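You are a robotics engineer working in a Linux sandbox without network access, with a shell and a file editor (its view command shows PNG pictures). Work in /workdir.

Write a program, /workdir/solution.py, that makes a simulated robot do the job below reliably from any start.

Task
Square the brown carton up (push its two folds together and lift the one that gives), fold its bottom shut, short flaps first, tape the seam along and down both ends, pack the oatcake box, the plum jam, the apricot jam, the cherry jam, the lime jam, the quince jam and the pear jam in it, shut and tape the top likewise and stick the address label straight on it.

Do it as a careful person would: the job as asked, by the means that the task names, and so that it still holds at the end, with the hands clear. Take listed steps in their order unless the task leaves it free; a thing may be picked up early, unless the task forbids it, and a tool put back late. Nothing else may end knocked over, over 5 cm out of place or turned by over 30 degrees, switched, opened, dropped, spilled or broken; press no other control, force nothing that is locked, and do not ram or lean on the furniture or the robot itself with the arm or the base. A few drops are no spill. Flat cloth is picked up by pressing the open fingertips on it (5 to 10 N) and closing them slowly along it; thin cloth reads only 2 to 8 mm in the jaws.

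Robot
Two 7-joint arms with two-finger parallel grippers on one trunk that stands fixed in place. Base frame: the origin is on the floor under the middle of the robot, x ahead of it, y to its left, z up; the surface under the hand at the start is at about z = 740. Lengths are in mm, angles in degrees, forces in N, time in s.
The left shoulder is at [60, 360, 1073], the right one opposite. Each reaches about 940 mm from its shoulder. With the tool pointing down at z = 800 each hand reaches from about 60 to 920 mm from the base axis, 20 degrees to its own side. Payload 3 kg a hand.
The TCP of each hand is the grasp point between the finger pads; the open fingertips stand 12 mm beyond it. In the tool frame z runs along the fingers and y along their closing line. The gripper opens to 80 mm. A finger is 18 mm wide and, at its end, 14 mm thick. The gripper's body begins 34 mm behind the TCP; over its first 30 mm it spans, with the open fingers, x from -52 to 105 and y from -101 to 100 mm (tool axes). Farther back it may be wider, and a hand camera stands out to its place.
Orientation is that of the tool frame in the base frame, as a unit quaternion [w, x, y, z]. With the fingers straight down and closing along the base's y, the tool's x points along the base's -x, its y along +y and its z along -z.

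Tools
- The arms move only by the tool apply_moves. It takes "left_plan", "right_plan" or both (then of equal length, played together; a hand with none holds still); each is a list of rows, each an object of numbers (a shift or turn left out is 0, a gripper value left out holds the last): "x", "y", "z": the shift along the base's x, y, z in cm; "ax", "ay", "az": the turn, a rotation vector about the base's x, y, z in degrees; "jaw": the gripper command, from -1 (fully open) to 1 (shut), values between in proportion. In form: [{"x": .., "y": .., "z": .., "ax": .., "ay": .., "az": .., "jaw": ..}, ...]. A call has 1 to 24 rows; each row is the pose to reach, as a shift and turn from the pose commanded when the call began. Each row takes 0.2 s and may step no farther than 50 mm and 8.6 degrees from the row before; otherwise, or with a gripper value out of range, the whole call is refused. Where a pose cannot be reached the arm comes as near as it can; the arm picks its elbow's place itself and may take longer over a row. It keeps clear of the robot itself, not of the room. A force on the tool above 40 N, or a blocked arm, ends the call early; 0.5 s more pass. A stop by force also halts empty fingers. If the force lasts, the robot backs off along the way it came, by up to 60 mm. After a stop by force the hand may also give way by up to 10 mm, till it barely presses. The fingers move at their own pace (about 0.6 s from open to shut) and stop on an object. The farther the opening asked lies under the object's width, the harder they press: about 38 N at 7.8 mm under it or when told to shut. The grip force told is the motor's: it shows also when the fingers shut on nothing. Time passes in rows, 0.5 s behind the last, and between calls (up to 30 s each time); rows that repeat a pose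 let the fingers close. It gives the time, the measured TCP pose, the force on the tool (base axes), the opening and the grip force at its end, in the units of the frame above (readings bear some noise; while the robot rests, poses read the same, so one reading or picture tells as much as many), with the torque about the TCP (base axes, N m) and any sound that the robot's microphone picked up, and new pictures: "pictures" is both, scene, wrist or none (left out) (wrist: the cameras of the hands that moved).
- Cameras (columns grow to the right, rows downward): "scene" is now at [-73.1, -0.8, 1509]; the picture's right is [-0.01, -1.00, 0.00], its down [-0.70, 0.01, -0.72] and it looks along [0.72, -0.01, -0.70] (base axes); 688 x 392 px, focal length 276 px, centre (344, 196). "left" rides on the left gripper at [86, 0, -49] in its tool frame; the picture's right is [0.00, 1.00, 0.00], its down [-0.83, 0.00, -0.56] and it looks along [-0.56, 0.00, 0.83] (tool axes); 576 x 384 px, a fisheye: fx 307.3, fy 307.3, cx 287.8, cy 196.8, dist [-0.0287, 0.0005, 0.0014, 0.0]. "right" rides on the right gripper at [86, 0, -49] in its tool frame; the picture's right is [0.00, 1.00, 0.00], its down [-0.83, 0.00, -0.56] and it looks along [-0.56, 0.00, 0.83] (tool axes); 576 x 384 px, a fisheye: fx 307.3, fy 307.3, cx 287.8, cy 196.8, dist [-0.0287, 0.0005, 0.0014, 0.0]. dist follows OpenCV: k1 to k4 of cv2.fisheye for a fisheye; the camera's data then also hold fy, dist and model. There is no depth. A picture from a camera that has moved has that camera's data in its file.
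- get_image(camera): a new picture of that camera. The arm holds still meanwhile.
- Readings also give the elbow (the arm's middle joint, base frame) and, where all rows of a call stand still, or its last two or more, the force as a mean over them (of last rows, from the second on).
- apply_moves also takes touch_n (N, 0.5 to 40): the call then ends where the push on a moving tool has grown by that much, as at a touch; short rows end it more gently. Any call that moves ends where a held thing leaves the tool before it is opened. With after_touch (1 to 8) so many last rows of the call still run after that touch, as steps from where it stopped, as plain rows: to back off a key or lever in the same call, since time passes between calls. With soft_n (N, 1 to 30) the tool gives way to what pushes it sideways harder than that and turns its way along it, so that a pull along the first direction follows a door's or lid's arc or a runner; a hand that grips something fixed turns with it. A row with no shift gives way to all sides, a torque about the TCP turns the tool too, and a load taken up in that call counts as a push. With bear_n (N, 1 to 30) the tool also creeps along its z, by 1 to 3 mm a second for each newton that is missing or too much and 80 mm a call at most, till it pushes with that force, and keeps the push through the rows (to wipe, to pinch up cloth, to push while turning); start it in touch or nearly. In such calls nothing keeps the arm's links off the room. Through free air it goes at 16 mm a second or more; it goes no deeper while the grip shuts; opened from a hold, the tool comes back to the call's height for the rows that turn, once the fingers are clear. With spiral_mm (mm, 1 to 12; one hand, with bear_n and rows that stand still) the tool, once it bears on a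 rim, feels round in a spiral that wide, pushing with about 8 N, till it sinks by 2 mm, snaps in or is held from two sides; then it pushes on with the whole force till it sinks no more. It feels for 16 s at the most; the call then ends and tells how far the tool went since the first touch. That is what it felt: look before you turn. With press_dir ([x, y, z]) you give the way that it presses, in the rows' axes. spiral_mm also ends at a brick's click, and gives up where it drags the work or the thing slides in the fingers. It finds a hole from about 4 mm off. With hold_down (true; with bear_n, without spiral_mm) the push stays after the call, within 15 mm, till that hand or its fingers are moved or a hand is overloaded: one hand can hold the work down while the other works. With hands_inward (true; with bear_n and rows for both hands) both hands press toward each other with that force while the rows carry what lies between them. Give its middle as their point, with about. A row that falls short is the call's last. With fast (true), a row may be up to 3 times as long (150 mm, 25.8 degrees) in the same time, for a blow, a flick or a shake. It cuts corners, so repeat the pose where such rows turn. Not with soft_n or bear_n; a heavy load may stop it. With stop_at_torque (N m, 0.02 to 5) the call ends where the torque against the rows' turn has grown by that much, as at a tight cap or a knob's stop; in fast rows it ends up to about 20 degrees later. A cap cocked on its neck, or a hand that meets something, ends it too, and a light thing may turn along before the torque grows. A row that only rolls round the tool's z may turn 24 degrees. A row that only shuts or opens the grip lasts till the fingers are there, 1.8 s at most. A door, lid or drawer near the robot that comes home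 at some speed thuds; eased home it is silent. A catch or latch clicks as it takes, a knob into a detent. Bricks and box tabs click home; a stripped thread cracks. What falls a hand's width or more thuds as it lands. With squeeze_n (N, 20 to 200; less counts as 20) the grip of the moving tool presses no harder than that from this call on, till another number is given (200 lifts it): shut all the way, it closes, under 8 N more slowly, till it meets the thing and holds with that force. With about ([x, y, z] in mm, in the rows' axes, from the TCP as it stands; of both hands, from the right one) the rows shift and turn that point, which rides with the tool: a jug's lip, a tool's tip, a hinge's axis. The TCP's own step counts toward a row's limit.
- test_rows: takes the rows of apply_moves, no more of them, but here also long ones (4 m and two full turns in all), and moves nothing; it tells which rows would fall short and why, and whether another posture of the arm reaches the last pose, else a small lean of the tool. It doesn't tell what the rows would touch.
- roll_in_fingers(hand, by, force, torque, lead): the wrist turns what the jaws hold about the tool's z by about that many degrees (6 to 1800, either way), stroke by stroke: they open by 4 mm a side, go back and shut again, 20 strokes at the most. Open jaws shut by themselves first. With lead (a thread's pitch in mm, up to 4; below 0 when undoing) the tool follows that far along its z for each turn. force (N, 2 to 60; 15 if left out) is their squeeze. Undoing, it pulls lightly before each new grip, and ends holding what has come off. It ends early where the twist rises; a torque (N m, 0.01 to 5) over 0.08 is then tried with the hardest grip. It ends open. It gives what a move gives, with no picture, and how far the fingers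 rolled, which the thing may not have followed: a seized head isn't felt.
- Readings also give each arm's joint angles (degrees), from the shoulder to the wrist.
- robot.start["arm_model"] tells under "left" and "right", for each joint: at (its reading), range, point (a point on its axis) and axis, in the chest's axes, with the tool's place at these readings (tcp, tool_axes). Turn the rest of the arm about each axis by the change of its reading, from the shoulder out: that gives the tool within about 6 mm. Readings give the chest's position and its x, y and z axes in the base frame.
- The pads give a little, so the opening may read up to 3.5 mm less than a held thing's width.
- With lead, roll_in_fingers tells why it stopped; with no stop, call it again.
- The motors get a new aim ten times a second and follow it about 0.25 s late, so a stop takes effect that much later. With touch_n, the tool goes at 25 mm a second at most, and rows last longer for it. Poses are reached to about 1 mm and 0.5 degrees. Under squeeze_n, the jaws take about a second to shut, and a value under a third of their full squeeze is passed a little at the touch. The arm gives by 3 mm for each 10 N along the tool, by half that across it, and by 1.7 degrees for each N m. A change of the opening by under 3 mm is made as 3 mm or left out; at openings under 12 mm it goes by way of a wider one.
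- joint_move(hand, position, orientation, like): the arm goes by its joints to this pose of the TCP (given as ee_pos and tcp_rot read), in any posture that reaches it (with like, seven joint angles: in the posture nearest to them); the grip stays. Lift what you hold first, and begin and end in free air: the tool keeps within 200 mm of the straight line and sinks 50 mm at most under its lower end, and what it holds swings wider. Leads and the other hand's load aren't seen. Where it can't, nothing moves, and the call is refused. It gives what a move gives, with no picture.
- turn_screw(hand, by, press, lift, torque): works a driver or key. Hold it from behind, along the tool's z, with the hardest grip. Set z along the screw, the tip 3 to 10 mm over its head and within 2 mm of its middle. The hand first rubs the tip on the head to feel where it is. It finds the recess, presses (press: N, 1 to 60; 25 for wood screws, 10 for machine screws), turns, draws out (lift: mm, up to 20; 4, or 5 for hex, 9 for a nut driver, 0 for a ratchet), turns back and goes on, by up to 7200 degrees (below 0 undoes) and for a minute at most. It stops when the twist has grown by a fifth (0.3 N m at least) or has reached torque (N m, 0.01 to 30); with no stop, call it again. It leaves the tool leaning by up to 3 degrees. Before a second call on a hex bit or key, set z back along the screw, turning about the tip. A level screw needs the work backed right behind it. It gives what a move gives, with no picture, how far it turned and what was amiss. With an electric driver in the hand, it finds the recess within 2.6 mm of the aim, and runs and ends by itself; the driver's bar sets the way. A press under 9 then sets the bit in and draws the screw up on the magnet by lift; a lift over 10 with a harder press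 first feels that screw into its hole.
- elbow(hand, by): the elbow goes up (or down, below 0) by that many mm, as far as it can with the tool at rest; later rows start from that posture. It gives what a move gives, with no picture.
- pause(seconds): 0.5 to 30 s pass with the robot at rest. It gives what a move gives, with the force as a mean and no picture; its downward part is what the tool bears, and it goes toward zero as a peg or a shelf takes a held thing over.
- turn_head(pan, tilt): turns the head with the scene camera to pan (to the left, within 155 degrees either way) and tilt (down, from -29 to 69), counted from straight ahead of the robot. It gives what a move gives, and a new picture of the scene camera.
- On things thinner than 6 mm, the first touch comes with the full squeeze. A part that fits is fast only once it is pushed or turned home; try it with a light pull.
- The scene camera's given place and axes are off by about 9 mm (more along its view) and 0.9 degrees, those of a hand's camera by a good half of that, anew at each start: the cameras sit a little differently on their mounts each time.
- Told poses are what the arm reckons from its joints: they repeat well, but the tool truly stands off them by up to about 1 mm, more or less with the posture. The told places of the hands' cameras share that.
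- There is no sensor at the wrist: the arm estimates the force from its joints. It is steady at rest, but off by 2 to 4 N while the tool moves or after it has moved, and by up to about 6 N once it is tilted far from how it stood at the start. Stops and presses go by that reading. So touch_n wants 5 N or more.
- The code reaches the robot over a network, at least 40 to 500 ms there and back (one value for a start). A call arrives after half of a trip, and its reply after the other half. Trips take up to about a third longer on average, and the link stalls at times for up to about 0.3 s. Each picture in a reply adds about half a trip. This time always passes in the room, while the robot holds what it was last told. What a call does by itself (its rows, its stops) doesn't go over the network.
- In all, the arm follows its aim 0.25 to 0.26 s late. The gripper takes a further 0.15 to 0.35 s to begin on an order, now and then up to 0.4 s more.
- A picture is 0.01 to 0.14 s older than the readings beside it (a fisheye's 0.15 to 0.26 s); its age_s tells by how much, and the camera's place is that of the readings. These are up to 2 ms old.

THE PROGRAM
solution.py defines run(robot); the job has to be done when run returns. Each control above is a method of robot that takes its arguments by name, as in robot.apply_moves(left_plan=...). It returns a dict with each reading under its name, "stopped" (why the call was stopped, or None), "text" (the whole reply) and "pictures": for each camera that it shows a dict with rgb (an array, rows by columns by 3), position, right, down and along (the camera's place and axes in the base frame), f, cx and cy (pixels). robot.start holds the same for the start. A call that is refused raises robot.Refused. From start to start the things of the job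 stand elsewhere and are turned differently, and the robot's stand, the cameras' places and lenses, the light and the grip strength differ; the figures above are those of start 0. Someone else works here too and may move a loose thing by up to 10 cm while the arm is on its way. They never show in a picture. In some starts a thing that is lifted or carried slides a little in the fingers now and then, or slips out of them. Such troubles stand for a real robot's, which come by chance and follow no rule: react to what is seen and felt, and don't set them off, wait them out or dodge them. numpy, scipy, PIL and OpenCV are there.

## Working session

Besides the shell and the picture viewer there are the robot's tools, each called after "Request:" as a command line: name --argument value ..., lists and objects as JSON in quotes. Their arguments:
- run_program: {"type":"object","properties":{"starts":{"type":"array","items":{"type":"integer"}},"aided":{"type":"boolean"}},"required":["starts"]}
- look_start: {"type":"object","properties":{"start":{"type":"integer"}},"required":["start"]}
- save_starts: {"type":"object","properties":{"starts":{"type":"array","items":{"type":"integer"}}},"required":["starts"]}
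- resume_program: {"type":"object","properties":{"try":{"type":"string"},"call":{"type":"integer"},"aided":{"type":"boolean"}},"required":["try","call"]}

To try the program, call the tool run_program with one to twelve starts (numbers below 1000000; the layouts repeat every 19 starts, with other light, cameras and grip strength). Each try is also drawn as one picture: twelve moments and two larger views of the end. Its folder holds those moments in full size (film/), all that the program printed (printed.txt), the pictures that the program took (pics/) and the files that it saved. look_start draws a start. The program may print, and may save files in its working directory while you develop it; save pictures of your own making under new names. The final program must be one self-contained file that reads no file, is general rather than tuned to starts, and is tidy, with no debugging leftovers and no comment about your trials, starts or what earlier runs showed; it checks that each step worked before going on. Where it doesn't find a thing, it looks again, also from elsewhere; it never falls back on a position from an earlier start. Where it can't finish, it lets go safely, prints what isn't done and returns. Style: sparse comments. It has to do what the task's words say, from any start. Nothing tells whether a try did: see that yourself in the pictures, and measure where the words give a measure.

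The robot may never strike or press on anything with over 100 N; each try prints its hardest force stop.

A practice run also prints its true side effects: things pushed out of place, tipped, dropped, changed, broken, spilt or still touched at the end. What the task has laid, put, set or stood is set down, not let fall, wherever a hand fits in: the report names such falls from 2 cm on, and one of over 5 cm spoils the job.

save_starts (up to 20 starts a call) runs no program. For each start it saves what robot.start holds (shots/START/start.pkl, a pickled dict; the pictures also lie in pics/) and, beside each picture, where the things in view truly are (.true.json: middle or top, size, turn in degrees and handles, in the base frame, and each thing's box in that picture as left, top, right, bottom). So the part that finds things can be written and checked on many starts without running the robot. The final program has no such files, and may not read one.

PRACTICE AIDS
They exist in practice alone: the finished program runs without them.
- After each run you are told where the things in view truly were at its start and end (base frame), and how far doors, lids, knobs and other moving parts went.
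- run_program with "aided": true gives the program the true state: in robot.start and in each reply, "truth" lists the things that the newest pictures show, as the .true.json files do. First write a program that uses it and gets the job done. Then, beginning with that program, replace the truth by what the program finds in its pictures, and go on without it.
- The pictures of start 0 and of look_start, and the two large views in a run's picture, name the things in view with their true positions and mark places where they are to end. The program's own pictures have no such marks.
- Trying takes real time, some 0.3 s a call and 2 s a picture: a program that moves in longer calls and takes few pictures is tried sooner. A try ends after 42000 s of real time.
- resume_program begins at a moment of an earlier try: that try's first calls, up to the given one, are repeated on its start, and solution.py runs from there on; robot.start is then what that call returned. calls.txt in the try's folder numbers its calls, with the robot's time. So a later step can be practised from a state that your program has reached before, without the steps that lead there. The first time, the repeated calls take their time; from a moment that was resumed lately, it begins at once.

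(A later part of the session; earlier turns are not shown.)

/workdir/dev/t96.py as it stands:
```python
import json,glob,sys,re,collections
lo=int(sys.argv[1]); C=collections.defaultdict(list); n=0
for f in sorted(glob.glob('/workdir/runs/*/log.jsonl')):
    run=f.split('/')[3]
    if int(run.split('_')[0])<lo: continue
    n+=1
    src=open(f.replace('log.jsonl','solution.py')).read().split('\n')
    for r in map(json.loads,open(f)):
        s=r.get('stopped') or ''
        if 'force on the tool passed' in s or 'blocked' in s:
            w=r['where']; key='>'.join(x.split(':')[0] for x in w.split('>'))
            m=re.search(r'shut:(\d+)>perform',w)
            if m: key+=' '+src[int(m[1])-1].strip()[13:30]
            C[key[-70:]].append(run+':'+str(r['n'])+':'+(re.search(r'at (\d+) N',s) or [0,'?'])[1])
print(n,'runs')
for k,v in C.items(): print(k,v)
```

```bash
cd /workdir/dev; python3 lg.py 124_start143 18 62 | cut -c1-230; python3 t100.py 124 | cut -c1-260
```

```text
18 pause survey:1281>look:1266>rest:259 l[770 315 1019]F[0 1 0]w80 r[770 -345 1020]F[-2 0 2]w80 
19 get_i survey:1281>look:1267  
20 get_i survey:1281>look:1267  
20 THINGS [('oatca', 591, 287, -71), ('label', 845, 296, 0), ('tape ', 792, -396, 10), ('flat ', 722, -16, 1), ('quinc', 593, -422, 0), ('cherr', 639, 425, 0), ('plum ', 817, 416, 0), ('lime ', 564, -306, 0), ('pear ', 688, -287, 
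20 STEP 1 making room wall 32
21 apply travel:2063>travel:786>play:239 l[591 287 842]F[0 0 0]w80 r[770 -345 1020]F[0 -1 1]w80 
22 pause pick:1403>look:1266>rest:259 l[591 287 842]F[0 0 0]w80 r[770 -345 1020]F[0 -1 1]w80 
23 get_i :1568>pick:1403>look:1267  
23 refind oatcake box True  moved 0.6 err [-0.5 -0.   0.3]
24 apply pick:1410>take:1417>play:239 l[591 286 827]F[0 0 -1]w80 r[770 -345 1020]F[0 -2 2]w80 
25 apply take:1418>feel:279>play:239 l[591 286 797]F[0 1 0]w80 r[770 -345 1020]F[0 -1 1]w80 
26 apply take:1418>grip:273>play:239 l[591 286 797]F[1 1 0]w39 r[770 -345 1020]F[0 -1 1]w80 
27 apply take:1427>shift:269>play:239 l[591 286 885]F[0 1 0]w32 r[770 -345 1020]F[1 -2 2]w80 row 6 (left hand): the held thing left the tool
28 apply handle:1500>grip:273>play:239 l[591 286 885]F[1 1 0]w80 r[770 -345 1020]F[1 -2 2]w80 heard: thud
29 apply travel:2063>travel:786>play:239 l[540 286 960]F[0 1 0]w80 r[770 -345 1020]F[-1 1 0]w80 
30 pause look_at:1341>look:1266>rest:259 l[540 286 960]F[0 1 0]w80 r[770 -345 1020]F[0 1 0]w80 
31 get_i look_for:1346>look_at:1341>look:1267  
31 REFIND oatcake box False  moved 0.0 err [-551.2  140.4  -83.7]
32 apply travel:2063>travel:786>play:239 l[481 286 1040]F[1 1 0]w80 r[770 -345 1020]F[0 0 0]w80 
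33 pause look_at:1341>look:1266>rest:259 l[481 286 1040]F[1 1 0]w80 r[770 -345 1020]F[0 0 0]w80 
34 get_i look_for:1346>look_at:1341>look:1267  
34 REFIND oatcake box True LYING moved 149.8 err [-419.   210.8   77. ]
35 apply set_out:796>change_posture:826>play:239 l[481 286 1040]F[1 1 0]w80 r[770 -345 1020]F[0 0 0]w80 
36 joint set_out:796>change_posture:830>reposture:297 l[478 188 842]F[1 1 0]w80 r[770 -345 1020]F[0 0 -1]w80 
37 apply travel:2063>travel:786>play:239 l[478 189 822]F[1 1 1]w80 r[769 -345 1020]F[-1 -1 0]w80 
38 pause pick:1403>look:1266>rest:259 l[478 189 822]F[1 1 1]w80 r[770 -345 1020]F[-1 0 1]w80 
39 get_i :1568>pick:1403>look:1267  
39 REFIND oatcake box False LYING moved 0.0 err [-419.   210.8   77. ]
40 apply travel:785>glide:816>play:239 l[478 189 842]F[1 0 0]w80 r[770 -345 1020]F[0 0 1]w80 
41 apply travel:2063>travel:786>play:239 l[428 187 960]F[0 0 0]w80 r[770 -345 1020]F[0 -1 0]w80 
42 pause look_at:1341>look:1266>rest:259 l[428 187 960]F[0 0 0]w80 r[770 -345 1020]F[0 -1 0]w80 
43 get_i look_for:1346>look_at:1341>look:1267  
43 REFIND oatcake box False LYING moved 0.0 err [-419.   210.8   77. ]
44 apply travel:2063>travel:786>play:239 l[368 189 1039]F[0 1 0]w80 r[770 -345 1020]F[0 -2 -1]w80 
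45 pause look_at:1341>look:1266>rest:259 l[368 189 1039]F[0 1 0]w80 r[770 -345 1020]F[0 -2 0]w80 
46 get_i look_for:1346>look_at:1341>look:1267  
46 REFIND oatcake box False LYING moved 0.0 err [-419.   210.8   77. ]
47 apply set_out:796>change_posture:826>play:239 l[368 189 1039]F[0 1 0]w80 r[770 -345 1020]F[0 -2 -1]w80 
48 joint set_out:796>change_posture:830>reposture:297 l[368 188 1040]F[0 1 -1]w80 r[770 -345 1020]F[0 -1 1]w80 
49 apply travel:2063>travel:786>play:239 l[368 188 1040]F[0 1 -1]w80 r[770 -345 1020]F[0 -1 1]w80 
50 pause look_at:1341>look:1266>rest:259 l[368 188 1040]F[0 1 -1]w80 r[770 -345 1020]F[0 -1 1]w80 
51 get_i look_for:1346>look_at:1341>look:1267  
51 REFIND oatcake box False LYING moved 0.0 err [-419.   210.8   77. ]
52 apply travel:2063>travel:786>play:239 l[428 188 961]F[1 0 0]w80 r[770 -345 1020]F[-1 -1 1]w80 
53 pause look_at:1341>look:1266>rest:259 l[428 188 961]F[1 0 0]w80 r[770 -345 1020]F[-1 -1 1]w80 
54 get_i look_for:1346>look_at:1341>look:1267  
54 REFIND oatcake box False LYING moved 0.0 err [-419.   210.8   77. ]
55 apply travel:2063>travel:786>play:239 l[368 189 1040]F[1 1 1]w80 r[770 -345 1020]F[0 1 0]w80 
56 pause look_at:1341>look:1266>rest:259 l[368 189 1040]F[1 1 1]w80 r[770 -345 1020]F[0 1 0]w80 
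57 get_i look_for:1346>look_at:1341>look:1267  
57 REFIND oatcake box False LYING moved 0.0 err [-419.   210.8   77. ]
58 apply travel:2063>travel:786>play:239 l[368 188 1040]F[0 0 0]w80 r[770 -345 1020]F[0 0 0]w80 
59 pause look_at:1341>look:1266>rest:259 l[368 188 1040]F[0 0 0]w80 r[770 -345 1020]F[0 1 0]w80 
60 get_i look_for:1346>look_at:1341>look:1267  
60 REFIND oatcake box False LYING moved 0.0 err [-419.   210.8   77. ]
60 FAIL <lambda>:2017>make_room:1579><genexpr>:1579>stand_aside:1571>handle:1495>errand:1568><genexpr>:1568>pick:1404>look_for:1352 Trouble('the oatcake box is not to be found')
61 get_i   
62 get_i   
114 L0 shuttbot+1 tapinbot+1 tapintop+1 79:oatcake? lean34@41 lean34@42 snap:up snap:end
131 L17 tapinbot+1 tapintop+1 lean35@34 318:slip lean34@34 snap:up snap:end
133 L0 shuttbot+1 tapinbot+1 tapintop+1 79:oatcake? lean35@43 lean35@43 snap:up snap:end
140 L7 tapinbot+1 tapintop+1 35:cherry~60 91:oatcake~35 lean34@45 273:oatcake~35 lean34@45 snap:up snap:end
141 L8 tapintop+1 lean49@22 lean49@22 snap:meet snap:up snap:end
142 L9 tapinbot+1 tapintop+1 1:back 1:left -9 travel>set_out>draw_back 2:left 1 run>drive>survey 26:cherry? 30:cherry~85 64:slip 84:cherry? lean34@37 239:cherry? 277:slip 466:right 4 run_tape>handle>get_ready lean35@36 snap:up snap:end 517:REFUSED joint_move i
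143 L10 27:slip 31:oatcake? 34:oatcake~149 39:oatcake? 43:oatcake? 46:oatcake? 51:oatcake? 54:oatcake? 57:oatcake? 60:oatcake? 60:FAIL <lambda>:2017>mak
144 L11 shuttbot+1 tapinbot+1 tapintop+1 23:oatcake~67 69:slip 219:back 236:back 241:right 5 errand>put_on_table>put lean35@43 455:slip lean35@43 snap:up snap:end
145 L12 tapinbot+1 tapintop+1 lean49@22 lean49@21 snap:meet snap:up snap:end
146 L13 squarcar+1 shuttbot+1 tapinbot+1 tapintop+1 21:back 25:left 5 errand><genexpr>>pick 95:STOP lean34@45 lean34@45 snap:up snap:end
148 L15 shuttbot+1 tapinbot+1 tapintop+1 lean35@44 lean34@44 snap:up snap:end
149 L16 tapinbot+1 36:cherry~86 52:cherry? lean36@33 208:cherry? 208:apricot? 285:FAIL pack:1852><genexp
```

```bash
cd /workdir/dev; python3 lg.py 124_start149 'THINGS|cherry|STEP' | cut -c1-260; python3 lg.py 124_start149 274 287 | cut -c1-200; python3 t96.py 124 | cut -c1-250
```

```text
0 STEP 0 looking round wall 0
20 THINGS [('oatca', 677, 333, -54), ('label', 845, 294, 0), ('tape ', 794, -393, 10), ('flat ', 720, -16, 0), ('plum ', 682, 443, 0), ('quinc', 555, -379, 0), ('lime ', 557, -275, 0), ('cherr', 909, 161, 0), ('apric', 568, 258, 0), ('pear ', 618, -465, 0)] ta
20 STEP 1 making room wall 31
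36 REFIND cherry jam True  moved 86.5 err [-3.3  0.5  0. ]
52 REFIND cherry jam False  moved 0.0 err [-3.3  0.5  0. ]
52 STEP 2 squaring the carton wall 109
74 STEP 3 standing it bottom up wall 173
84 STEP 4 shutting the bottom wall 206
125 STEP 5 taping the bottom wall 307
192 STEP 6 turning it over wall 557
208 REFIND cherry jam False  moved 0.0 err [-3.3  0.5  0. ]
218 STEP 7 spreading the top flaps wall 626
239 STEP 8 packing wall 670
285 FAIL pack:1852><genexpr>:1852>handle:1495><lambda>:1852>stow:1857>fetch:1598>require:31 Trouble('the cherry jam is out of reach')
274 apply take:1418>feel:279>play:239 l[806 415 801]F[0 0 -2]w80 r[568 -271 1033]F[0 -1 0]w80 
275 apply take:1418>grip:273>play:239 l[806 415 801]F[0 0 -2]w49 r[568 -271 1033]F[0 -1 0]w80 
276 apply take:1427>shift:269>play:239 l[805 416 888]F[0 0 -4]w49 r[568 -271 1033]F[0 -1 0]w80 
277 apply travel:785>glide:816>play:239 l[806 415 929]F[1 1 -3]w49 r[568 -271 1033]F[0 -1 0]w80 
278 apply travel:2063>travel:786>play:239 l[590 52 1004]F[0 3 -3]w49 r[568 -271 1033]F[1 -1 -1]w80 
279 apply stow:1866>put:1436>play:239 l[591 53 884]F[0 2 -4]w49 r[568 -271 1033]F[1 -1 -1]w80 
280 apply put:1437>feel:279>play:239 l[590 52 815]F[1 1 -3]w49 r[568 -271 1033]F[0 -1 -1]w80 
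281 apply let_go:1446>grip:273>play:239 l[590 52 815]F[0 2 -1]w57 r[568 -271 1033]F[0 -1 -1]w80 
282 apply let_go:1449>shift:269>play:239 l[591 52 845]F[0 0 -3]w56 r[568 -271 1033]F[1 -1 -1]w80 
283 apply let_go:1450>shift:269>play:239 l[591 53 1010]F[1 0 1]w56 r[568 -271 1033]F[1 -2 0]w80 
284 apply travel:2063>travel:786>play:239 l[635 141 1020]F[-1 0 -1]w79 r[568 -271 1033]F[1 -2 0]w80 
285 apply travel:2063>travel:786>play:239 l[673 219 1030]F[0 2 0]w79 r[568 -271 1033]F[1 -2 -1]w80 
285 FAIL pack:1852><genexpr>:1852>handle:1495><lambda>:1852>stow:1857>fetch:1598>require:31 Trouble('the cherry jam is out of reach')
286 get_i   
287 get_i   
12 runs
square>open_out>play ['124_start146:95:40']
```

```bash
cd /workdir/src; wc -l p*.py; cat p1_core.py
```

```text
  302 p1_core.py
  340 p2_view.py
  199 p3_pilot.py
  229 p4_moves.py
  117 p5_carton.py
  779 p6_job.py
 1966 total
"""Squares a flat carton, shuts and tapes its bottom, packs it, shuts and tapes its top, labels it."""
from collections import namedtuple
from contextlib import suppress
from copy import copy
from itertools import chain, product

import cv2
import numpy as np
from scipy.optimize import least_squares, linear_sum_assignment
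from scipy.spatial.transform import Rotation

LEFT, RIGHT = 'left', 'right'
SIDES = {LEFT: 1, RIGHT: -1}
TABLE = 740.0


class Trouble(Exception):
    """A step did not work."""


class Stopped(Trouble):
    """A move ended early."""


class Slipped(Trouble):
    """What a hand held has left it."""


def require(condition, complaint):
    if not condition:
        raise Trouble(complaint)


# ---------------------------------------------------------------- geometry

def vec(*values):
    return np.array(values, float)


def norm(v):
    return float(np.linalg.norm(v))


def unit(v):
    return np.asarray(v, float) / norm(v)


def cos(degrees):
    return np.cos(np.radians(degrees))


def sin(degrees):
    return np.sin(np.radians(degrees))


def bearing(v):
    return float(np.degrees(np.arctan2(v[1], v[0])))


def wrap(angle, period=360, about=0):
    return (angle - about + period / 2) % period - period / 2 + about


def turn(rotvec):
    return Rotation.from_rotvec(np.radians(rotvec)).as_matrix()


def rotvec(R):
    return np.degrees(Rotation.from_matrix(R).as_rotvec())


def Rx(angle):
    return turn(vec(angle, 0, 0))


def Ry(angle):
    return turn(vec(0, angle, 0))


def Rz(angle):
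    return turn(vec(0, 0, angle))


def tool(z, x):
    """The orientation with the fingers along z and the hand's camera on the side of x."""
    z = unit(z)
    x = unit(vec(*x) - z * (z @ x))
    return np.c_[x, np.cross(z, x), z]


DOWN = tool((0, 0, -1), (-1, 0, 0))
UP = vec(0, 0, 1)


class Frame:
    """A place and a turn on the table; heights stay those of the base frame."""

    def __init__(self, x, y, yaw):
        self.x, self.y, self.yaw = float(x), float(y), float(yaw)
        self.origin, self.R = vec(x, y, 0), Rz(yaw)

    def at(self, *p):
        return self.origin + self.R @ vec(*p)

    def points(self, P):
        return self.origin + P @ self.R.T

    def local(self, P):
        return (P - self.origin) @ self.R

    def pose(self, p, R, *more):
        return (self.at(*p), self.R @ R, *more)

    def moved(self, x, y, yaw=0):
        return Frame(*self.at(x, y, 0)[:2], self.yaw + yaw)

    def distance(self, other):
        return norm(self.origin - other.origin)


BASE = Frame(0, 0, 0)


# ---------------------------------------------------------------- arms

class Arm:
    """Kinematics of one arm, for many postures at once."""

    def __init__(self, model, chest):
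        self.zero = vec(*model['at'])
        self.low, self.high = np.array(model['range']).T
        self.points = np.array(model['point']) + chest
        self.axes = np.array([unit(a) for a in model['axis']])
        self.tcp = vec(*model['tcp']) + chest
        self.R = Rotation.from_matrix(np.array(model['tool_axes']).T).as_matrix()

    def forward(self, q):
        R, t = np.tile(np.eye(3), (len(q), 1, 1)), np.zeros((len(q), 3))
        points, axes = [], []
        for point, axis, angle in zip(self.points, self.axes, (q - self.zero).T):
            points.append(R @ point + t)
            axes.append(R @ axis)
            R = R @ turn(angle[:, None] * axis)
            t = points[-1] - R @ point
        return R @ self.tcp + t, R @ self.R, np.stack(points, 1), np.stack(axes, 1)

    def follow(self, q, p, R, rounds=3):
        """Goes to the poses by the least joint motion, as the robot does. Gives joints and miss."""
        for i in range(rounds + 1):
            tcp, now, points, axes = self.forward(q)
            error = np.c_[p - tcp, np.radians(rotvec(R @ now.transpose(0, 2, 1))) * 300]
            if i == rounds:
                return q, np.linalg.norm(error, axis=1)
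            Jt = np.radians(np.concatenate([np.cross(axes, tcp[:, None] - points), axes * 300], 2))
            for _ in range(2):
                step = (Jt @ np.linalg.solve(Jt.transpose(0, 2, 1) @ Jt + .05 * np.eye(6), error[..., None]))[..., 0]
                Jt = Jt * ~((q <= self.low) & (step < 0) | (q >= self.high) & (step > 0))[..., None]
            step *= np.minimum(1, 15 / (abs(step).max(1, keepdims=True) + 1e-9))
            q = np.clip(q + step, self.low, self.high)

    def slack(self, q):
        """Degrees to the nearest joint limit. A stretched elbow counts as one,
        and nearly so does a wound-up shoulder with its axes in line, since it may then wind on."""
        wound = np.maximum(np.maximum(95 - abs(q[:, 0]), abs(q[:, 1]) - 8), 2)
        return np.min([np.minimum(q - self.low, self.high - q).min(1), q[:, 3] - 32, wound], 0)

    def links(self, q):
        """Balls round elbow and wrist: their middles and radii."""
        tcp, R, P, X = self.forward(q)
        bend = P[:, 4] + 384 * X[:, 4] * np.sign(((P[:, 3] - P[:, 4]) * X[:, 4]).sum(1))[:, None]
        return (np.stack([P[:, 2], bend, P[:, 3] + 60 * X[:, 3], P[:, 3] - 60 * X[:, 3],
                          P[:, 4] + 65 * X[:, 5], P[:, 4] - 65 * X[:, 5], tcp - 240 * R[..., 2]], 1),
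                vec(75, 75, 72, 72, 60, 60, 58))


YAW_MIDDLE = {LEFT: -53, RIGHT: 57}


def lean_and_yaw(hand, R):
    axis = np.cross(-UP, R[:, 2])
    lean = axis / max(norm(axis), 1e-9) * np.degrees(np.arctan2(norm(axis), -R[2, 2]))
    return vec(*lean[:2], wrap(bearing(-(turn(-lean) @ R)[:, 0]), about=YAW_MIDDLE[hand]))


def swing(hand, start, end):
    """Poses from start to end that turn the wrist the way its last joint can go."""
    a, b = lean_and_yaw(hand, start[1]), lean_and_yaw(hand, end[1])
    count = int(max(norm(end[0] - start[0]) / 44, norm(b - a) / 7)) + 1
    share = np.arange(1, count + 1)[:, None] / count
    v = a + (b - a) * share
    return list(zip(start[0] + (end[0] - start[0]) * share, turn(v * (1, 1, 0)) @ turn(v * UP) @ DOWN))


def subdivide(paths, step, degrees):
    """Cuts paths of waypoints (position, orientation[, opening]) into short rows that run together."""
    rows, last = [], [path[0] for path in paths]
    for stops in list(zip(*paths))[1:]:
        goals = [(*w, *old[len(w):]) for w, old in zip(stops, last)]
        moves = [(w[0] - old[0], rotvec(w[1] @ old[1].T)) for w, old in zip(goals, last)]
        count = int(max(max(norm(d) / step, norm(r) / degrees) for d, r in moves)) + 1
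        for share in np.arange(1, count + 1) / count:
            rows.append([(old[0] + d * share, turn(r * share) @ old[1], *w[2:])
                         for old, (d, r), w in zip(last, moves, goals)])
        last = goals
    return rows


class Bot:
    """Moves the hands through waypoints."""

    def __init__(self, robot):
        self.robot, self.state = robot, robot.start
        self.aim = {h: self.pose(h) for h in SIDES}
        self.opening = {h: self.width(h) for h in SIDES}

    def pose(self, hand):
        w, x, y, z = self.state[hand + '_tcp_rot']
        return vec(*self.state[hand + '_ee_pos']), Rotation.from_quat([x, y, z, w]).as_matrix()

    def joints(self, hand):
        return vec(*self.state[hand + '_joint angles'])

    def force(self, hand):
        return vec(*self.state[hand + '_contact_force'])

    def width(self, hand):
        return self.state[hand + '_gripper_width']

    def squeeze(self, hand):
        return self.state[hand + '_finger_force']

    def play(self, paths, frame=BASE, step=40, degrees=7, rest=0, **options):
        """Plays a path for each hand, together, and rests some rows at the end."""
        count = max(map(len, paths.values()))
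        rows = subdivide([[(*self.aim[h], self.opening[h])] + [frame.pose(*w) for w in (path + path[-1:] * count)[:count]]
                          for h, path in paths.items()], step, degrees)
        rows += rows[-1:] * rest
        for part in np.array_split(np.arange(len(rows)), -(-len(rows) // 24)):
            self.send(dict(zip(paths, zip(*(rows[i] for i in part)))), options)

    def send(self, rows, options):
        for h in rows:
            p0, R0 = self.aim[h]
            options = {**options, h + '_plan': [
                dict(zip(('x', 'y', 'z', 'ax', 'ay', 'az', 'jaw'),
                         map(float, (*(p - p0) / 10, *rotvec(R @ R0.T), np.clip(1 - w / 40, -1, 1)))))
                for p, R, w in rows[h]]}
        self.state = self.robot.apply_moves(**options)
        short = 'out of reach' in self.state['text']
        for h in rows:
            self.aim[h] = self.pose(h) if self.state['stopped'] or short else rows[h][-1][:2]
            self.opening[h] = rows[h][-1][2]
        self.check_stop()
        if short and max(norm(self.pose(h)[0] - rows[h][-1][0]) for h in rows) > 8:
            raise Stopped('a pose is out of reach')

    def rest(self):
        """Lets the arms come to rest in free air. A stop leaves their aim unsure; now it is where they stand."""
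        self.state = self.robot.pause(seconds=.5)
        self.aim = {h: self.pose(h) for h in SIDES}

    def check_stop(self):
        why = self.state['stopped']
        if why:
            raise Slipped('a thing slipped out of the fingers') if 'left the tool' in why else Stopped(why.split(';')[0])

    def shift(self, shifts, frame=BASE, **options):
        """Moves hands by one or more offsets from where they are aimed."""
        self.play({h: [(self.aim[h][0] + frame.R @ d, self.aim[h][1]) for d in np.atleast_2d(ds)]
                   for h, ds in shifts.items()}, **options)

    def grip(self, hand, opening, **options):
        self.play({hand: [(*self.aim[hand], opening)]}, rest=1, **options)
        return self.width(hand)

    def feel(self, hand, places, newtons=7):
        """Goes slowly to one or more places, and tells whether a touch ended the move."""
        try:
            self.play({hand: [(p, self.aim[hand][1]) for p in np.atleast_2d(places)]}, step=5, touch_n=newtons)
        except Stopped:
            return True
        return False

    def press(self, hands, push, newtons, stiffness, reach):
        """Creeps along each hand's way till push() reads this force. Gives the distance gone."""
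        gone = 0
        for _ in range(6):
            step = np.clip((newtons - push()) / stiffness, max(-4, -reach - gone), min(4, reach - gone))
            if abs(newtons - push()) < max(2, newtons / 7) or abs(step) < .2:
                break
            self.shift({h: way * step for h, way in hands.items()}, step=3, rest=2)
            gone += step
        return gone

    def reposture(self, hand, p, R, like):
        x, y, z, w = Rotation.from_matrix(R).as_quat()
        self.state = self.robot.joint_move(hand=hand, position=[float(v) for v in p], like=[float(v) for v in like],
                                           orientation=[float(v) for v in (w, x, y, z)])
        self.aim[hand] = self.pose(hand)
        self.check_stop()
```

```bash
cd /workdir/src; cat p2_view.py
```

```text
# ---------------------------------------------------------------- cameras

def ramp(value, zero, one):
    return np.clip((value - zero) / (one - zero), 0, 1)


def log_colours(rgb):
    """Redness and blueness against green, and brightness."""
    r, g, b = np.log(cv2.GaussianBlur(rgb, (0, 0), .7) + 3).transpose(2, 0, 1)
    return np.dstack([r - g, b - g, g])


def table_colour(picture):
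    """The largest greenish surface in a picture; all colours are judged against it."""
    colours = log_colours(cv2.blur(np.asarray(picture['rgb'], np.float32), (5, 5))).reshape(-1, 3)
    colours = colours[colours[:, 2] > 3.8]
    green = np.median(colours[colours[:, 0] < np.percentile(colours[:, 0], 8)], 0)
    for _ in range(4):
        green = np.median(colours[(abs(colours - green)[:, :2] < .05).all(1)], 0)
    return green


COLOURS = {
    'green': lambda r, b, light: ramp(abs(r), .11, .06) * ramp(b, .12, .06) * ramp(light, -1.5, -1.2),
    'solid': lambda r, b, light: ramp(np.hypot(r, b), .08, .16) * ramp(np.hypot(r - .16, b - .085), .04, .08),
    'brass': lambda r, b, light: ramp(abs(r - .33), .14, .07) * ramp(abs(b + .68), .36, .24),
    'gold': lambda r, b, light: np.maximum(ramp(r, .14, .26) * ramp(b, -.3, -.42) * ramp(b, -1.05, -.9),
                                           ramp(light, .45, .6) * ramp(b - r, -.08, -.2)),
    'yellow': lambda r, b, light: ramp(r, .1, .22) * ramp(b, -.75, -.98),
    'brown': lambda r, b, light: ramp(r - b / 2, .2, .36) * ramp(b, -.95, -.75),
    'blue': lambda r, b, light: ramp(b - r / 2, .22, .42),
    'white': lambda r, b, light: ramp(light, -.05, .25) * ramp(b, -.02, .05) * ramp(r, .03, .1),
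    'white on black': lambda r, b, light: COLOURS['white'](r, b, light) - ramp(light, -.35, -.75) * ramp(r - b / 2, .3, .15),
}


class View:
    """A picture with its camera; mount is the camera's true shift and turn from its told place."""

    def __init__(self, picture, green, mount):
        self.rgb = np.asarray(picture['rgb'], np.float32)
        self.colours = (log_colours(self.rgb) - green).astype(np.float32)
        self.fields = {}
        self.focal = vec(picture['f'], picture.get('fy', picture['f']))
        self.centre = vec(picture['cx'], picture['cy'])
        self.dist = picture['dist'] if picture.get('model') == 'fisheye' else None
        self.told = vec(*picture['position']), Rotation.from_matrix(
            np.c_[picture['right'], picture['down'], picture['along']]).as_matrix()
        self.seat(mount)
        self.clear = np.ones(self.rgb.shape[:2], np.float32)
        if self.dist is not None:
            v, u = np.indices(self.clear.shape)
            off = abs(u - self.centre[0])
            self.clear[(v > self.centre[1] + 58) & (off > 75) | (np.hypot(off, v - self.centre[1]) > 310)] = 0

    def seat(self, mount):
        self.position = self.told[0] + self.told[1] @ mount[:3]
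        self.axes = self.told[1] @ turn(mount[3:])

    def bend(self, t):
        return 1 + sum(k * t ** (2 * i + 2) for i, k in enumerate(self.dist))

    def project(self, P):
        Q = (P - self.position) @ self.axes
        if self.dist is None:
            return self.centre + self.focal * Q[..., :2] / np.maximum(Q[..., 2:], 1e-6)
        r = np.hypot(Q[..., :1], Q[..., 1:2]) + 1e-9
        t = np.arctan2(r, Q[..., 2:])
        return self.centre + self.focal * Q[..., :2] * t * self.bend(np.minimum(t, 1.4)) / r

    def rays(self, pixels):
        flat = (pixels - self.centre) / self.focal
        t = r = np.linalg.norm(flat, axis=-1, keepdims=True) + 1e-9
        for _ in range(4):
            t = r / self.bend(t)
        return np.concatenate([flat / r * np.sin(t), np.cos(t)], -1) @ self.axes.T

    def without(self, things):
        view = copy(self)
        view.clear = self.clear.copy()
        for thing in things:
            outline = self.project(thing.frame.points(thing.corners()))
            outline = outline[np.linalg.norm(outline - self.centre, axis=1) < 400]
            if len(outline):
                cv2.fillConvexPoly(view.clear, cv2.convexHull(np.int32(outline)), 0)
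        return view

    def field(self, colour):
        if colour not in self.fields:
            self.fields[colour] = COLOURS[colour](*self.colours.transpose(2, 0, 1)).astype(np.float32)
        return self.fields[colour]

    def edges(self, pixels, outward, colour, reach):
        """Where a colour ends along these lines in the picture, and how clearly."""
        steps = np.arange(-reach - 4, reach + 4.1, .5)
        lines = pixels[:, None] + outward[:, None] * steps[:, None]
        profile = sample(self.field(colour), lines)
        drop = cv2.filter2D(profile, -1, vec(*[1] * 6, 0, 0, 0, *[-1] * 6)[None] / 6) - abs(steps) / reach / 12
        drop[:, abs(steps) > reach] = -1
        rough = drop.argmax(1)
        rows = np.arange(len(pixels))
        change = np.linalg.norm(np.gradient(cv2.blur(sample(self.rgb, lines), (3, 1)), axis=1), axis=2)
        weights = change ** 3 * np.exp(-((steps - steps[rough, None]) / 2) ** 2) + 1e-9
        found = pixels + outward * ((weights @ steps) / weights.sum(1))[:, None]
        return found, drop[rows, rough] * sample(self.clear, found[None])[0]


def sample(image, pixels):
    pixels = pixels.astype(np.float32)
    return cv2.remap(image, pixels[..., 0], pixels[..., 1], cv2.INTER_LINEAR)


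def overhead(views, colour, frame, xs, ys, z):
    """A map of one colour at one height, the mean of all views, and where it is seen at all."""
    P = frame.points(np.dstack([*np.meshgrid(xs, ys), np.full((len(ys), len(xs)), z)]))
    total, seen = 0, 0
    for view in views:
        pixels, rays = view.project(P), view.position - P
        weight = sample(view.clear, pixels) * ramp(rays[..., 2] / np.linalg.norm(rays, axis=2), .2, .9) ** 2
        total, seen = total + weight * sample(view.field(colour), pixels), seen + weight
    return (total / np.maximum(seen, 1e-3)).astype(np.float32), seen > 1e-3


def normals(view, P, along, out):
    """The picture's unit directions across an edge, pointing to the side of out."""
    pixels = view.project(P)
    across = (view.project(P + along) - pixels) @ np.array([[0, 1], [-1, 0]])
    across *= np.sign(((view.project(P + out) - pixels) * across).sum(1, keepdims=True))
    return pixels, across / (np.linalg.norm(across, axis=1, keepdims=True) + 1e-9)


# ---------------------------------------------------------------- things on the table

def disc(x, y, z, radius):
    N = np.array([vec(cos(a), sin(a), 0) for a in range(0, 360, 10)])
    return vec(x, y, z) + radius * N, N


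def oblong(x, y, z, length, width, trim=5):
    P, N = [], []
    for angle, half, side in ((0, length, width), (90, width, length), (180, length, width), (270, width, length)):
        for t in np.linspace(trim - side / 2, side / 2 - trim, max(3, min(24, int(side / 5)))):
            P.append(vec(x, y, z) + Rz(angle) @ vec(half / 2, t, 0))
            N.append(Rz(angle)[:, 0])
    return np.array(P), np.array(N)


def arch(start, end, radius):
    P = np.array([vec(x, radius * cos(a), TABLE + 25 + radius * sin(a))
                  for x, way in ((start, 1), (end, -1)) for a in np.linspace(15, 165, 9)[::way]])
    return P, 0 * P


class Kind:
    """How a thing looks from above (rims of one colour) and the room it takes.

    A rim that is not flat counts only where it faces away from the camera.
    A block is (x, y, half length, half width, corner radius, top).
    It is found where it has the least score, as has its mark, and half of each rim lies within some pixels of an edge."""

    def __init__(self, name, colour, rims, flat, yaws, blocks, least=.4, within=2.2, mark=None):
        self.name, self.colour, self.rims, self.yaws, self.blocks = name, colour, rims, yaws, blocks
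        self.least, self.within, self.mark = least, within, mark
        self.P, self.N = (np.concatenate(parts) for parts in zip(*rims))
        self.rim = np.concatenate([np.full(len(rim[0]), k) for k, rim in enumerate(rims)])
        self.flat = np.array(flat)[self.rim]
        self.top = self.P[:, 2].mean()

    def stencil(self, yaw, cell, slant):
        half = int((np.linalg.norm(self.P[:, :2], axis=1).max() + np.ptp(self.P[:, 2])) / cell) + 6
        mask = np.zeros((2 * half + 1,) * 2, np.uint8)
        for P, _ in self.rims:
            outline = (P @ Rz(yaw).T)[:, :2] + (self.top - P[:, 2:]) * slant
            cv2.fillPoly(mask, [np.int32((outline / cell + half) * 16)], 1, shift=4)
        inner = cv2.erode(mask, np.ones((3, 3)))
        ring = cv2.dilate(mask, np.ones((9, 9))) - cv2.dilate(mask, np.ones((3, 3)))
        return (inner / inner.sum() - ring / ring.sum()).astype(np.float32)

    def scores(self, views, frame, xs, ys):
        plan, _ = overhead(views, self.colour, frame, xs, ys, self.top)
        x, y, z = frame.local(np.mean([view.position for view in views], 0))
        stencils = [self.stencil(yaw, xs[1] - xs[0], vec(x, y) / (z - self.top)) for yaw in self.yaws]
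        scores = np.array([cv2.filter2D(plan, -1, stencil, borderType=cv2.BORDER_CONSTANT) for stencil in stencils])
        return np.sqrt(scores.clip(0) * self.mark.scores(views, frame, xs, ys).clip(0)) if self.mark else scores

    def search(self, views, frame, length, width, count=1, cell=3):
        """The best places for it in an oblong round a frame, as (score, frame)."""
        xs, ys = np.arange(-length / 2, length / 2, cell), np.arange(-width / 2, width / 2, cell)
        scores, found = self.scores(views, frame, xs, ys), []
        for _ in range(count):
            k, j, i = np.unravel_index(scores.argmax(), scores.shape)
            found.append((float(scores[k, j, i]), frame.moved(xs[i], ys[j], self.yaws[k])))
            scores[:, np.hypot(*np.meshgrid(xs - xs[i], ys - ys[j])) < 42] = -1
        return found

    def sightings(self, view, frame, reach):
        """Rim points with the pixels where they are seen; which points these are, and which were looked for."""
        P, N = frame.points(self.P), self.N @ frame.R.T
        pixels, outward = normals(view, P, np.cross(UP, N), N)
        rays = P - view.position
        rays /= np.linalg.norm(rays, axis=1, keepdims=True)
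        due = (self.flat | ((rays * N).sum(1) > -.05)) & (rays[:, 2] < -.3) & (sample(view.clear, pixels[None])[0] > .9)
        found, strength = view.edges(pixels, outward, self.colour, reach)
        good = due & (strength > .4)
        return (self.P[good], found[good], outward[good]), good, due

    def fit(self, views, frame, reaches=(10, 5, 3)):
        """Moves a frame onto the rims in the pictures. Gives it, or None unless each rim matches."""
        for reach in reaches:
            seen, good, due = zip(*(self.sightings(view, frame, reach) for view in views))
            if np.sum(good) < 8:
                return None
            result = least_squares(
                lambda x: np.concatenate([misses(view, frame.moved(*x), *s) for view, s in zip(views, seen)]),
                np.zeros(3 if len(self.yaws) > 1 else 2), loss='cauchy', f_scale=reach / 4)
            frame = frame.moved(*result.x)
        matched, wanted = self.rim[np.nonzero(good)[1]][abs(result.fun) < self.within], self.rim[np.nonzero(due)[1]]
        if all((matched == k).sum() > max(4, (wanted == k).sum() / 2) for k in range(len(self.rims))):
            return frame
        return None


def misses(view, frame, P, found, outward):
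    return ((view.project(frame.points(P)) - found) * outward).sum(1)


def plain_top(views, box):
    """Whether the oatcake box shows its top, not a printed side."""
    return overhead(views, 'yellow', box, np.arange(-42, 43, 2), np.arange(-14, 15, 2), BOX.top)[0].mean() > .88


JAR_TOP, LABEL_TOP = TABLE + 64, TABLE + 75
JAR = Kind('jar', 'gold', [disc(0, 0, JAR_TOP, 22.1)], [False], [0], [(0, 0, 0, 0, 25, JAR_TOP)])
LID_ON_EDGE = Kind('lid', 'brass', [arch(23, 33, 23)], [True], range(-180, 180, 6), [])
FALLEN_JAR = Kind('jar', 'solid', [oblong(2, 0, TABLE + 25 + 22 * sin(a), 58, 44 * cos(a), 1) for a in range(-50, 51, 25)],
                  [True] * 5, LID_ON_EDGE.yaws, [(0, 0, 32, 25, 0, TABLE + 50)], least=.56, mark=LID_ON_EDGE)
BOX = Kind('oatcake box', 'yellow', [oblong(0, 0, TABLE + 60, 100, 40)], [False], range(-90, 90, 5),
           [(0, 0, 50, 20, 0, TABLE + 60)])
FALLEN_BOX = Kind('oatcake box', 'solid', [oblong(0, 0, TABLE + 40, 100, 60)], [False], BOX.yaws,
                  [(0, 0, 50, 30, 0, TABLE + 40)])
LABEL = Kind('label', 'white on black', [oblong(0, 0, LABEL_TOP, 114, 76)], [True], range(-90, 90, 5),
             [(26, 0, 59, 60, 0, LABEL_TOP), (0, 0, 57, 38, 0, LABEL_TOP)], least=.92, within=6)
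STUCK_LABEL = Kind('label', 'white', [oblong(0, 0, TABLE + 105, 114, 76)], [True], range(-90, 90, 5), [])
GUN = Kind('tape gun', 'blue', [oblong(-44.4, 0, TABLE + 43.7, 131, 21, 7), disc(79, 27, TABLE + 55, 37)], [False, True],
           range(-180, 180, 5),
           [(-46, 0, 64, 11, 0, TABLE + 45), (79, 26, 0, 0, 55, TABLE + 58), (155, -25, 30, 10, 12, TABLE + 55)])
FLAT = Kind('flat carton', 'brown', [oblong(0, 0, TABLE + 9, 268, 410)], [False], range(-60, 60, 2),
            [(0, 0, 136, 205, 0, TABLE + 14)])


class Thing:
    def __init__(self, kind, frame):
        self.name = kind.name
        self.become(kind, frame)

    def become(self, kind, frame):
        self.kind, self.frame, self.blocks = kind, frame, kind.blocks

    def corners(self):
        return np.array([(x + i * (length + radius * .85), y + j * (width + radius * .85), z)
                         for x, y, length, width, radius, top in self.blocks
                         for i in (-1, 0, 1) for j in (-1, 0, 1) for z in (TABLE, top)])

    def gap(self, P):
        Q = self.frame.local(P)
        gap = np.inf
        for x, y, length, width, radius, top in self.blocks:
            beside = np.linalg.norm(np.maximum(abs(Q[..., :2] - (x, y)) - (length, width), 0), axis=-1) - radius
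            over = Q[..., 2] - top
            gap = np.minimum(gap, np.where((beside > 0) & (over > 0), np.hypot(beside, over), np.maximum(beside, over)))
        return gap


def find_table(views):
    """The frame at the middle of the table's near edge, with x into the table, and its half width."""
    xs, ys = np.arange(-200, 1500, 5), np.arange(-1300, 1300, 5)
    plan, _ = overhead(views, 'green', BASE, xs, ys, TABLE)
    mask = cv2.morphologyEx(np.uint8(cv2.blur(plan, (3, 3)) > .5), cv2.MORPH_OPEN, np.ones((7, 7)))
    _, parts, stats, _ = cv2.connectedComponentsWithStats(mask)
    j, i = np.nonzero((stats[:, cv2.CC_STAT_AREA] > 1500)[parts] & (mask > 0))
    if not len(i):
        raise Trouble('no table in sight')
    P = np.c_[xs[i], ys[j], 0 * i]
    rect = cv2.minAreaRect(np.float32(P[:, :2]))
    frame = Frame(0, 0, wrap(rect[2], 90, about=bearing(rect[0])))
    low, high = frame.local(P).min(0), frame.local(P).max(0)
    return frame.moved(low[0], (low[1] + high[1]) / 2), (high[1] - low[1]) / 2


def calibrate(views, jars):
    """Finds how each hand's camera sits on its mount from the jars' lids, seen from all sides."""
    hands = list(views)
    spread = np.tile(vec(4, 4, 4, .4, .4, .4), len(hands))
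    x = np.r_[0 * spread, np.ravel([(f.x, f.y) for f in jars])]

    def place(x):
        for hand, mount in zip(hands, x[:len(spread)].reshape(-1, 6)):
            for view in views[hand]:
                view.seat(mount)
        return [Frame(*xy, 0) for xy in x[len(spread):].reshape(-1, 2)]

    def residuals(x):
        frames = place(x)
        return np.concatenate([x[:len(spread)] / spread] + [misses(view, frames[k], *s) / 2 for view, k, s in seen])

    seen = []
    for view in sum(views.values(), []):
        for k, rough in enumerate(jars):
            score, frame = JAR.search([view], rough, 96, 96)[0]
            frame = JAR.fit([view], frame) if score > .5 and frame.distance(rough) < 22 else None
            if frame is not None:
                seen.append((view, k, JAR.sightings(view, frame, 3)[0]))
    for scale in (5, .7):
        x = least_squares(residuals, x, loss='cauchy', f_scale=scale, x_scale='jac').x
    place(x)
    return dict(zip(hands, x[:len(spread)].reshape(-1, 6)))


JAMS = {'plum': (.30, .08, -1.35), 'apricot': (.42, -.40, -.83), 'cherry': (.53, -.03, -1.15),
        'lime': (-.03, -.40, -.64), 'quince': (.60, -.16, -.96), 'pear': (.19, -.41, -.42)}


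def name_jams(views, jars):
    """Names the jars by the colour under their lids, and gives them in the order of packing."""
    costs = []
    for jar in jars:
        P, N = disc(jar.frame.x, jar.frame.y, JAR_TOP - 19, 24)
        colours = [np.mean(list(JAMS.values()), 0)]
        for view in views:
            rays = (view.position - P) / np.linalg.norm(view.position - P, axis=1, keepdims=True)
            pixels = view.project(P)[None]
            seen = ((rays * N).sum(1) > .4) & (rays[:, 2] > .55) & (sample(view.clear, pixels)[0] > .9)
            colours += list(sample(view.colours, pixels)[0][seen])
        costs.append((((np.median(colours, 0) - list(JAMS.values())) * (1, 1, .4)) ** 2).sum(1))
    jars = [jars[i] for i in linear_sum_assignment(np.transpose(costs))[1]]
    for jar, name in zip(jars, JAMS):
        jar.name = name + ' jam'
    return jars
```

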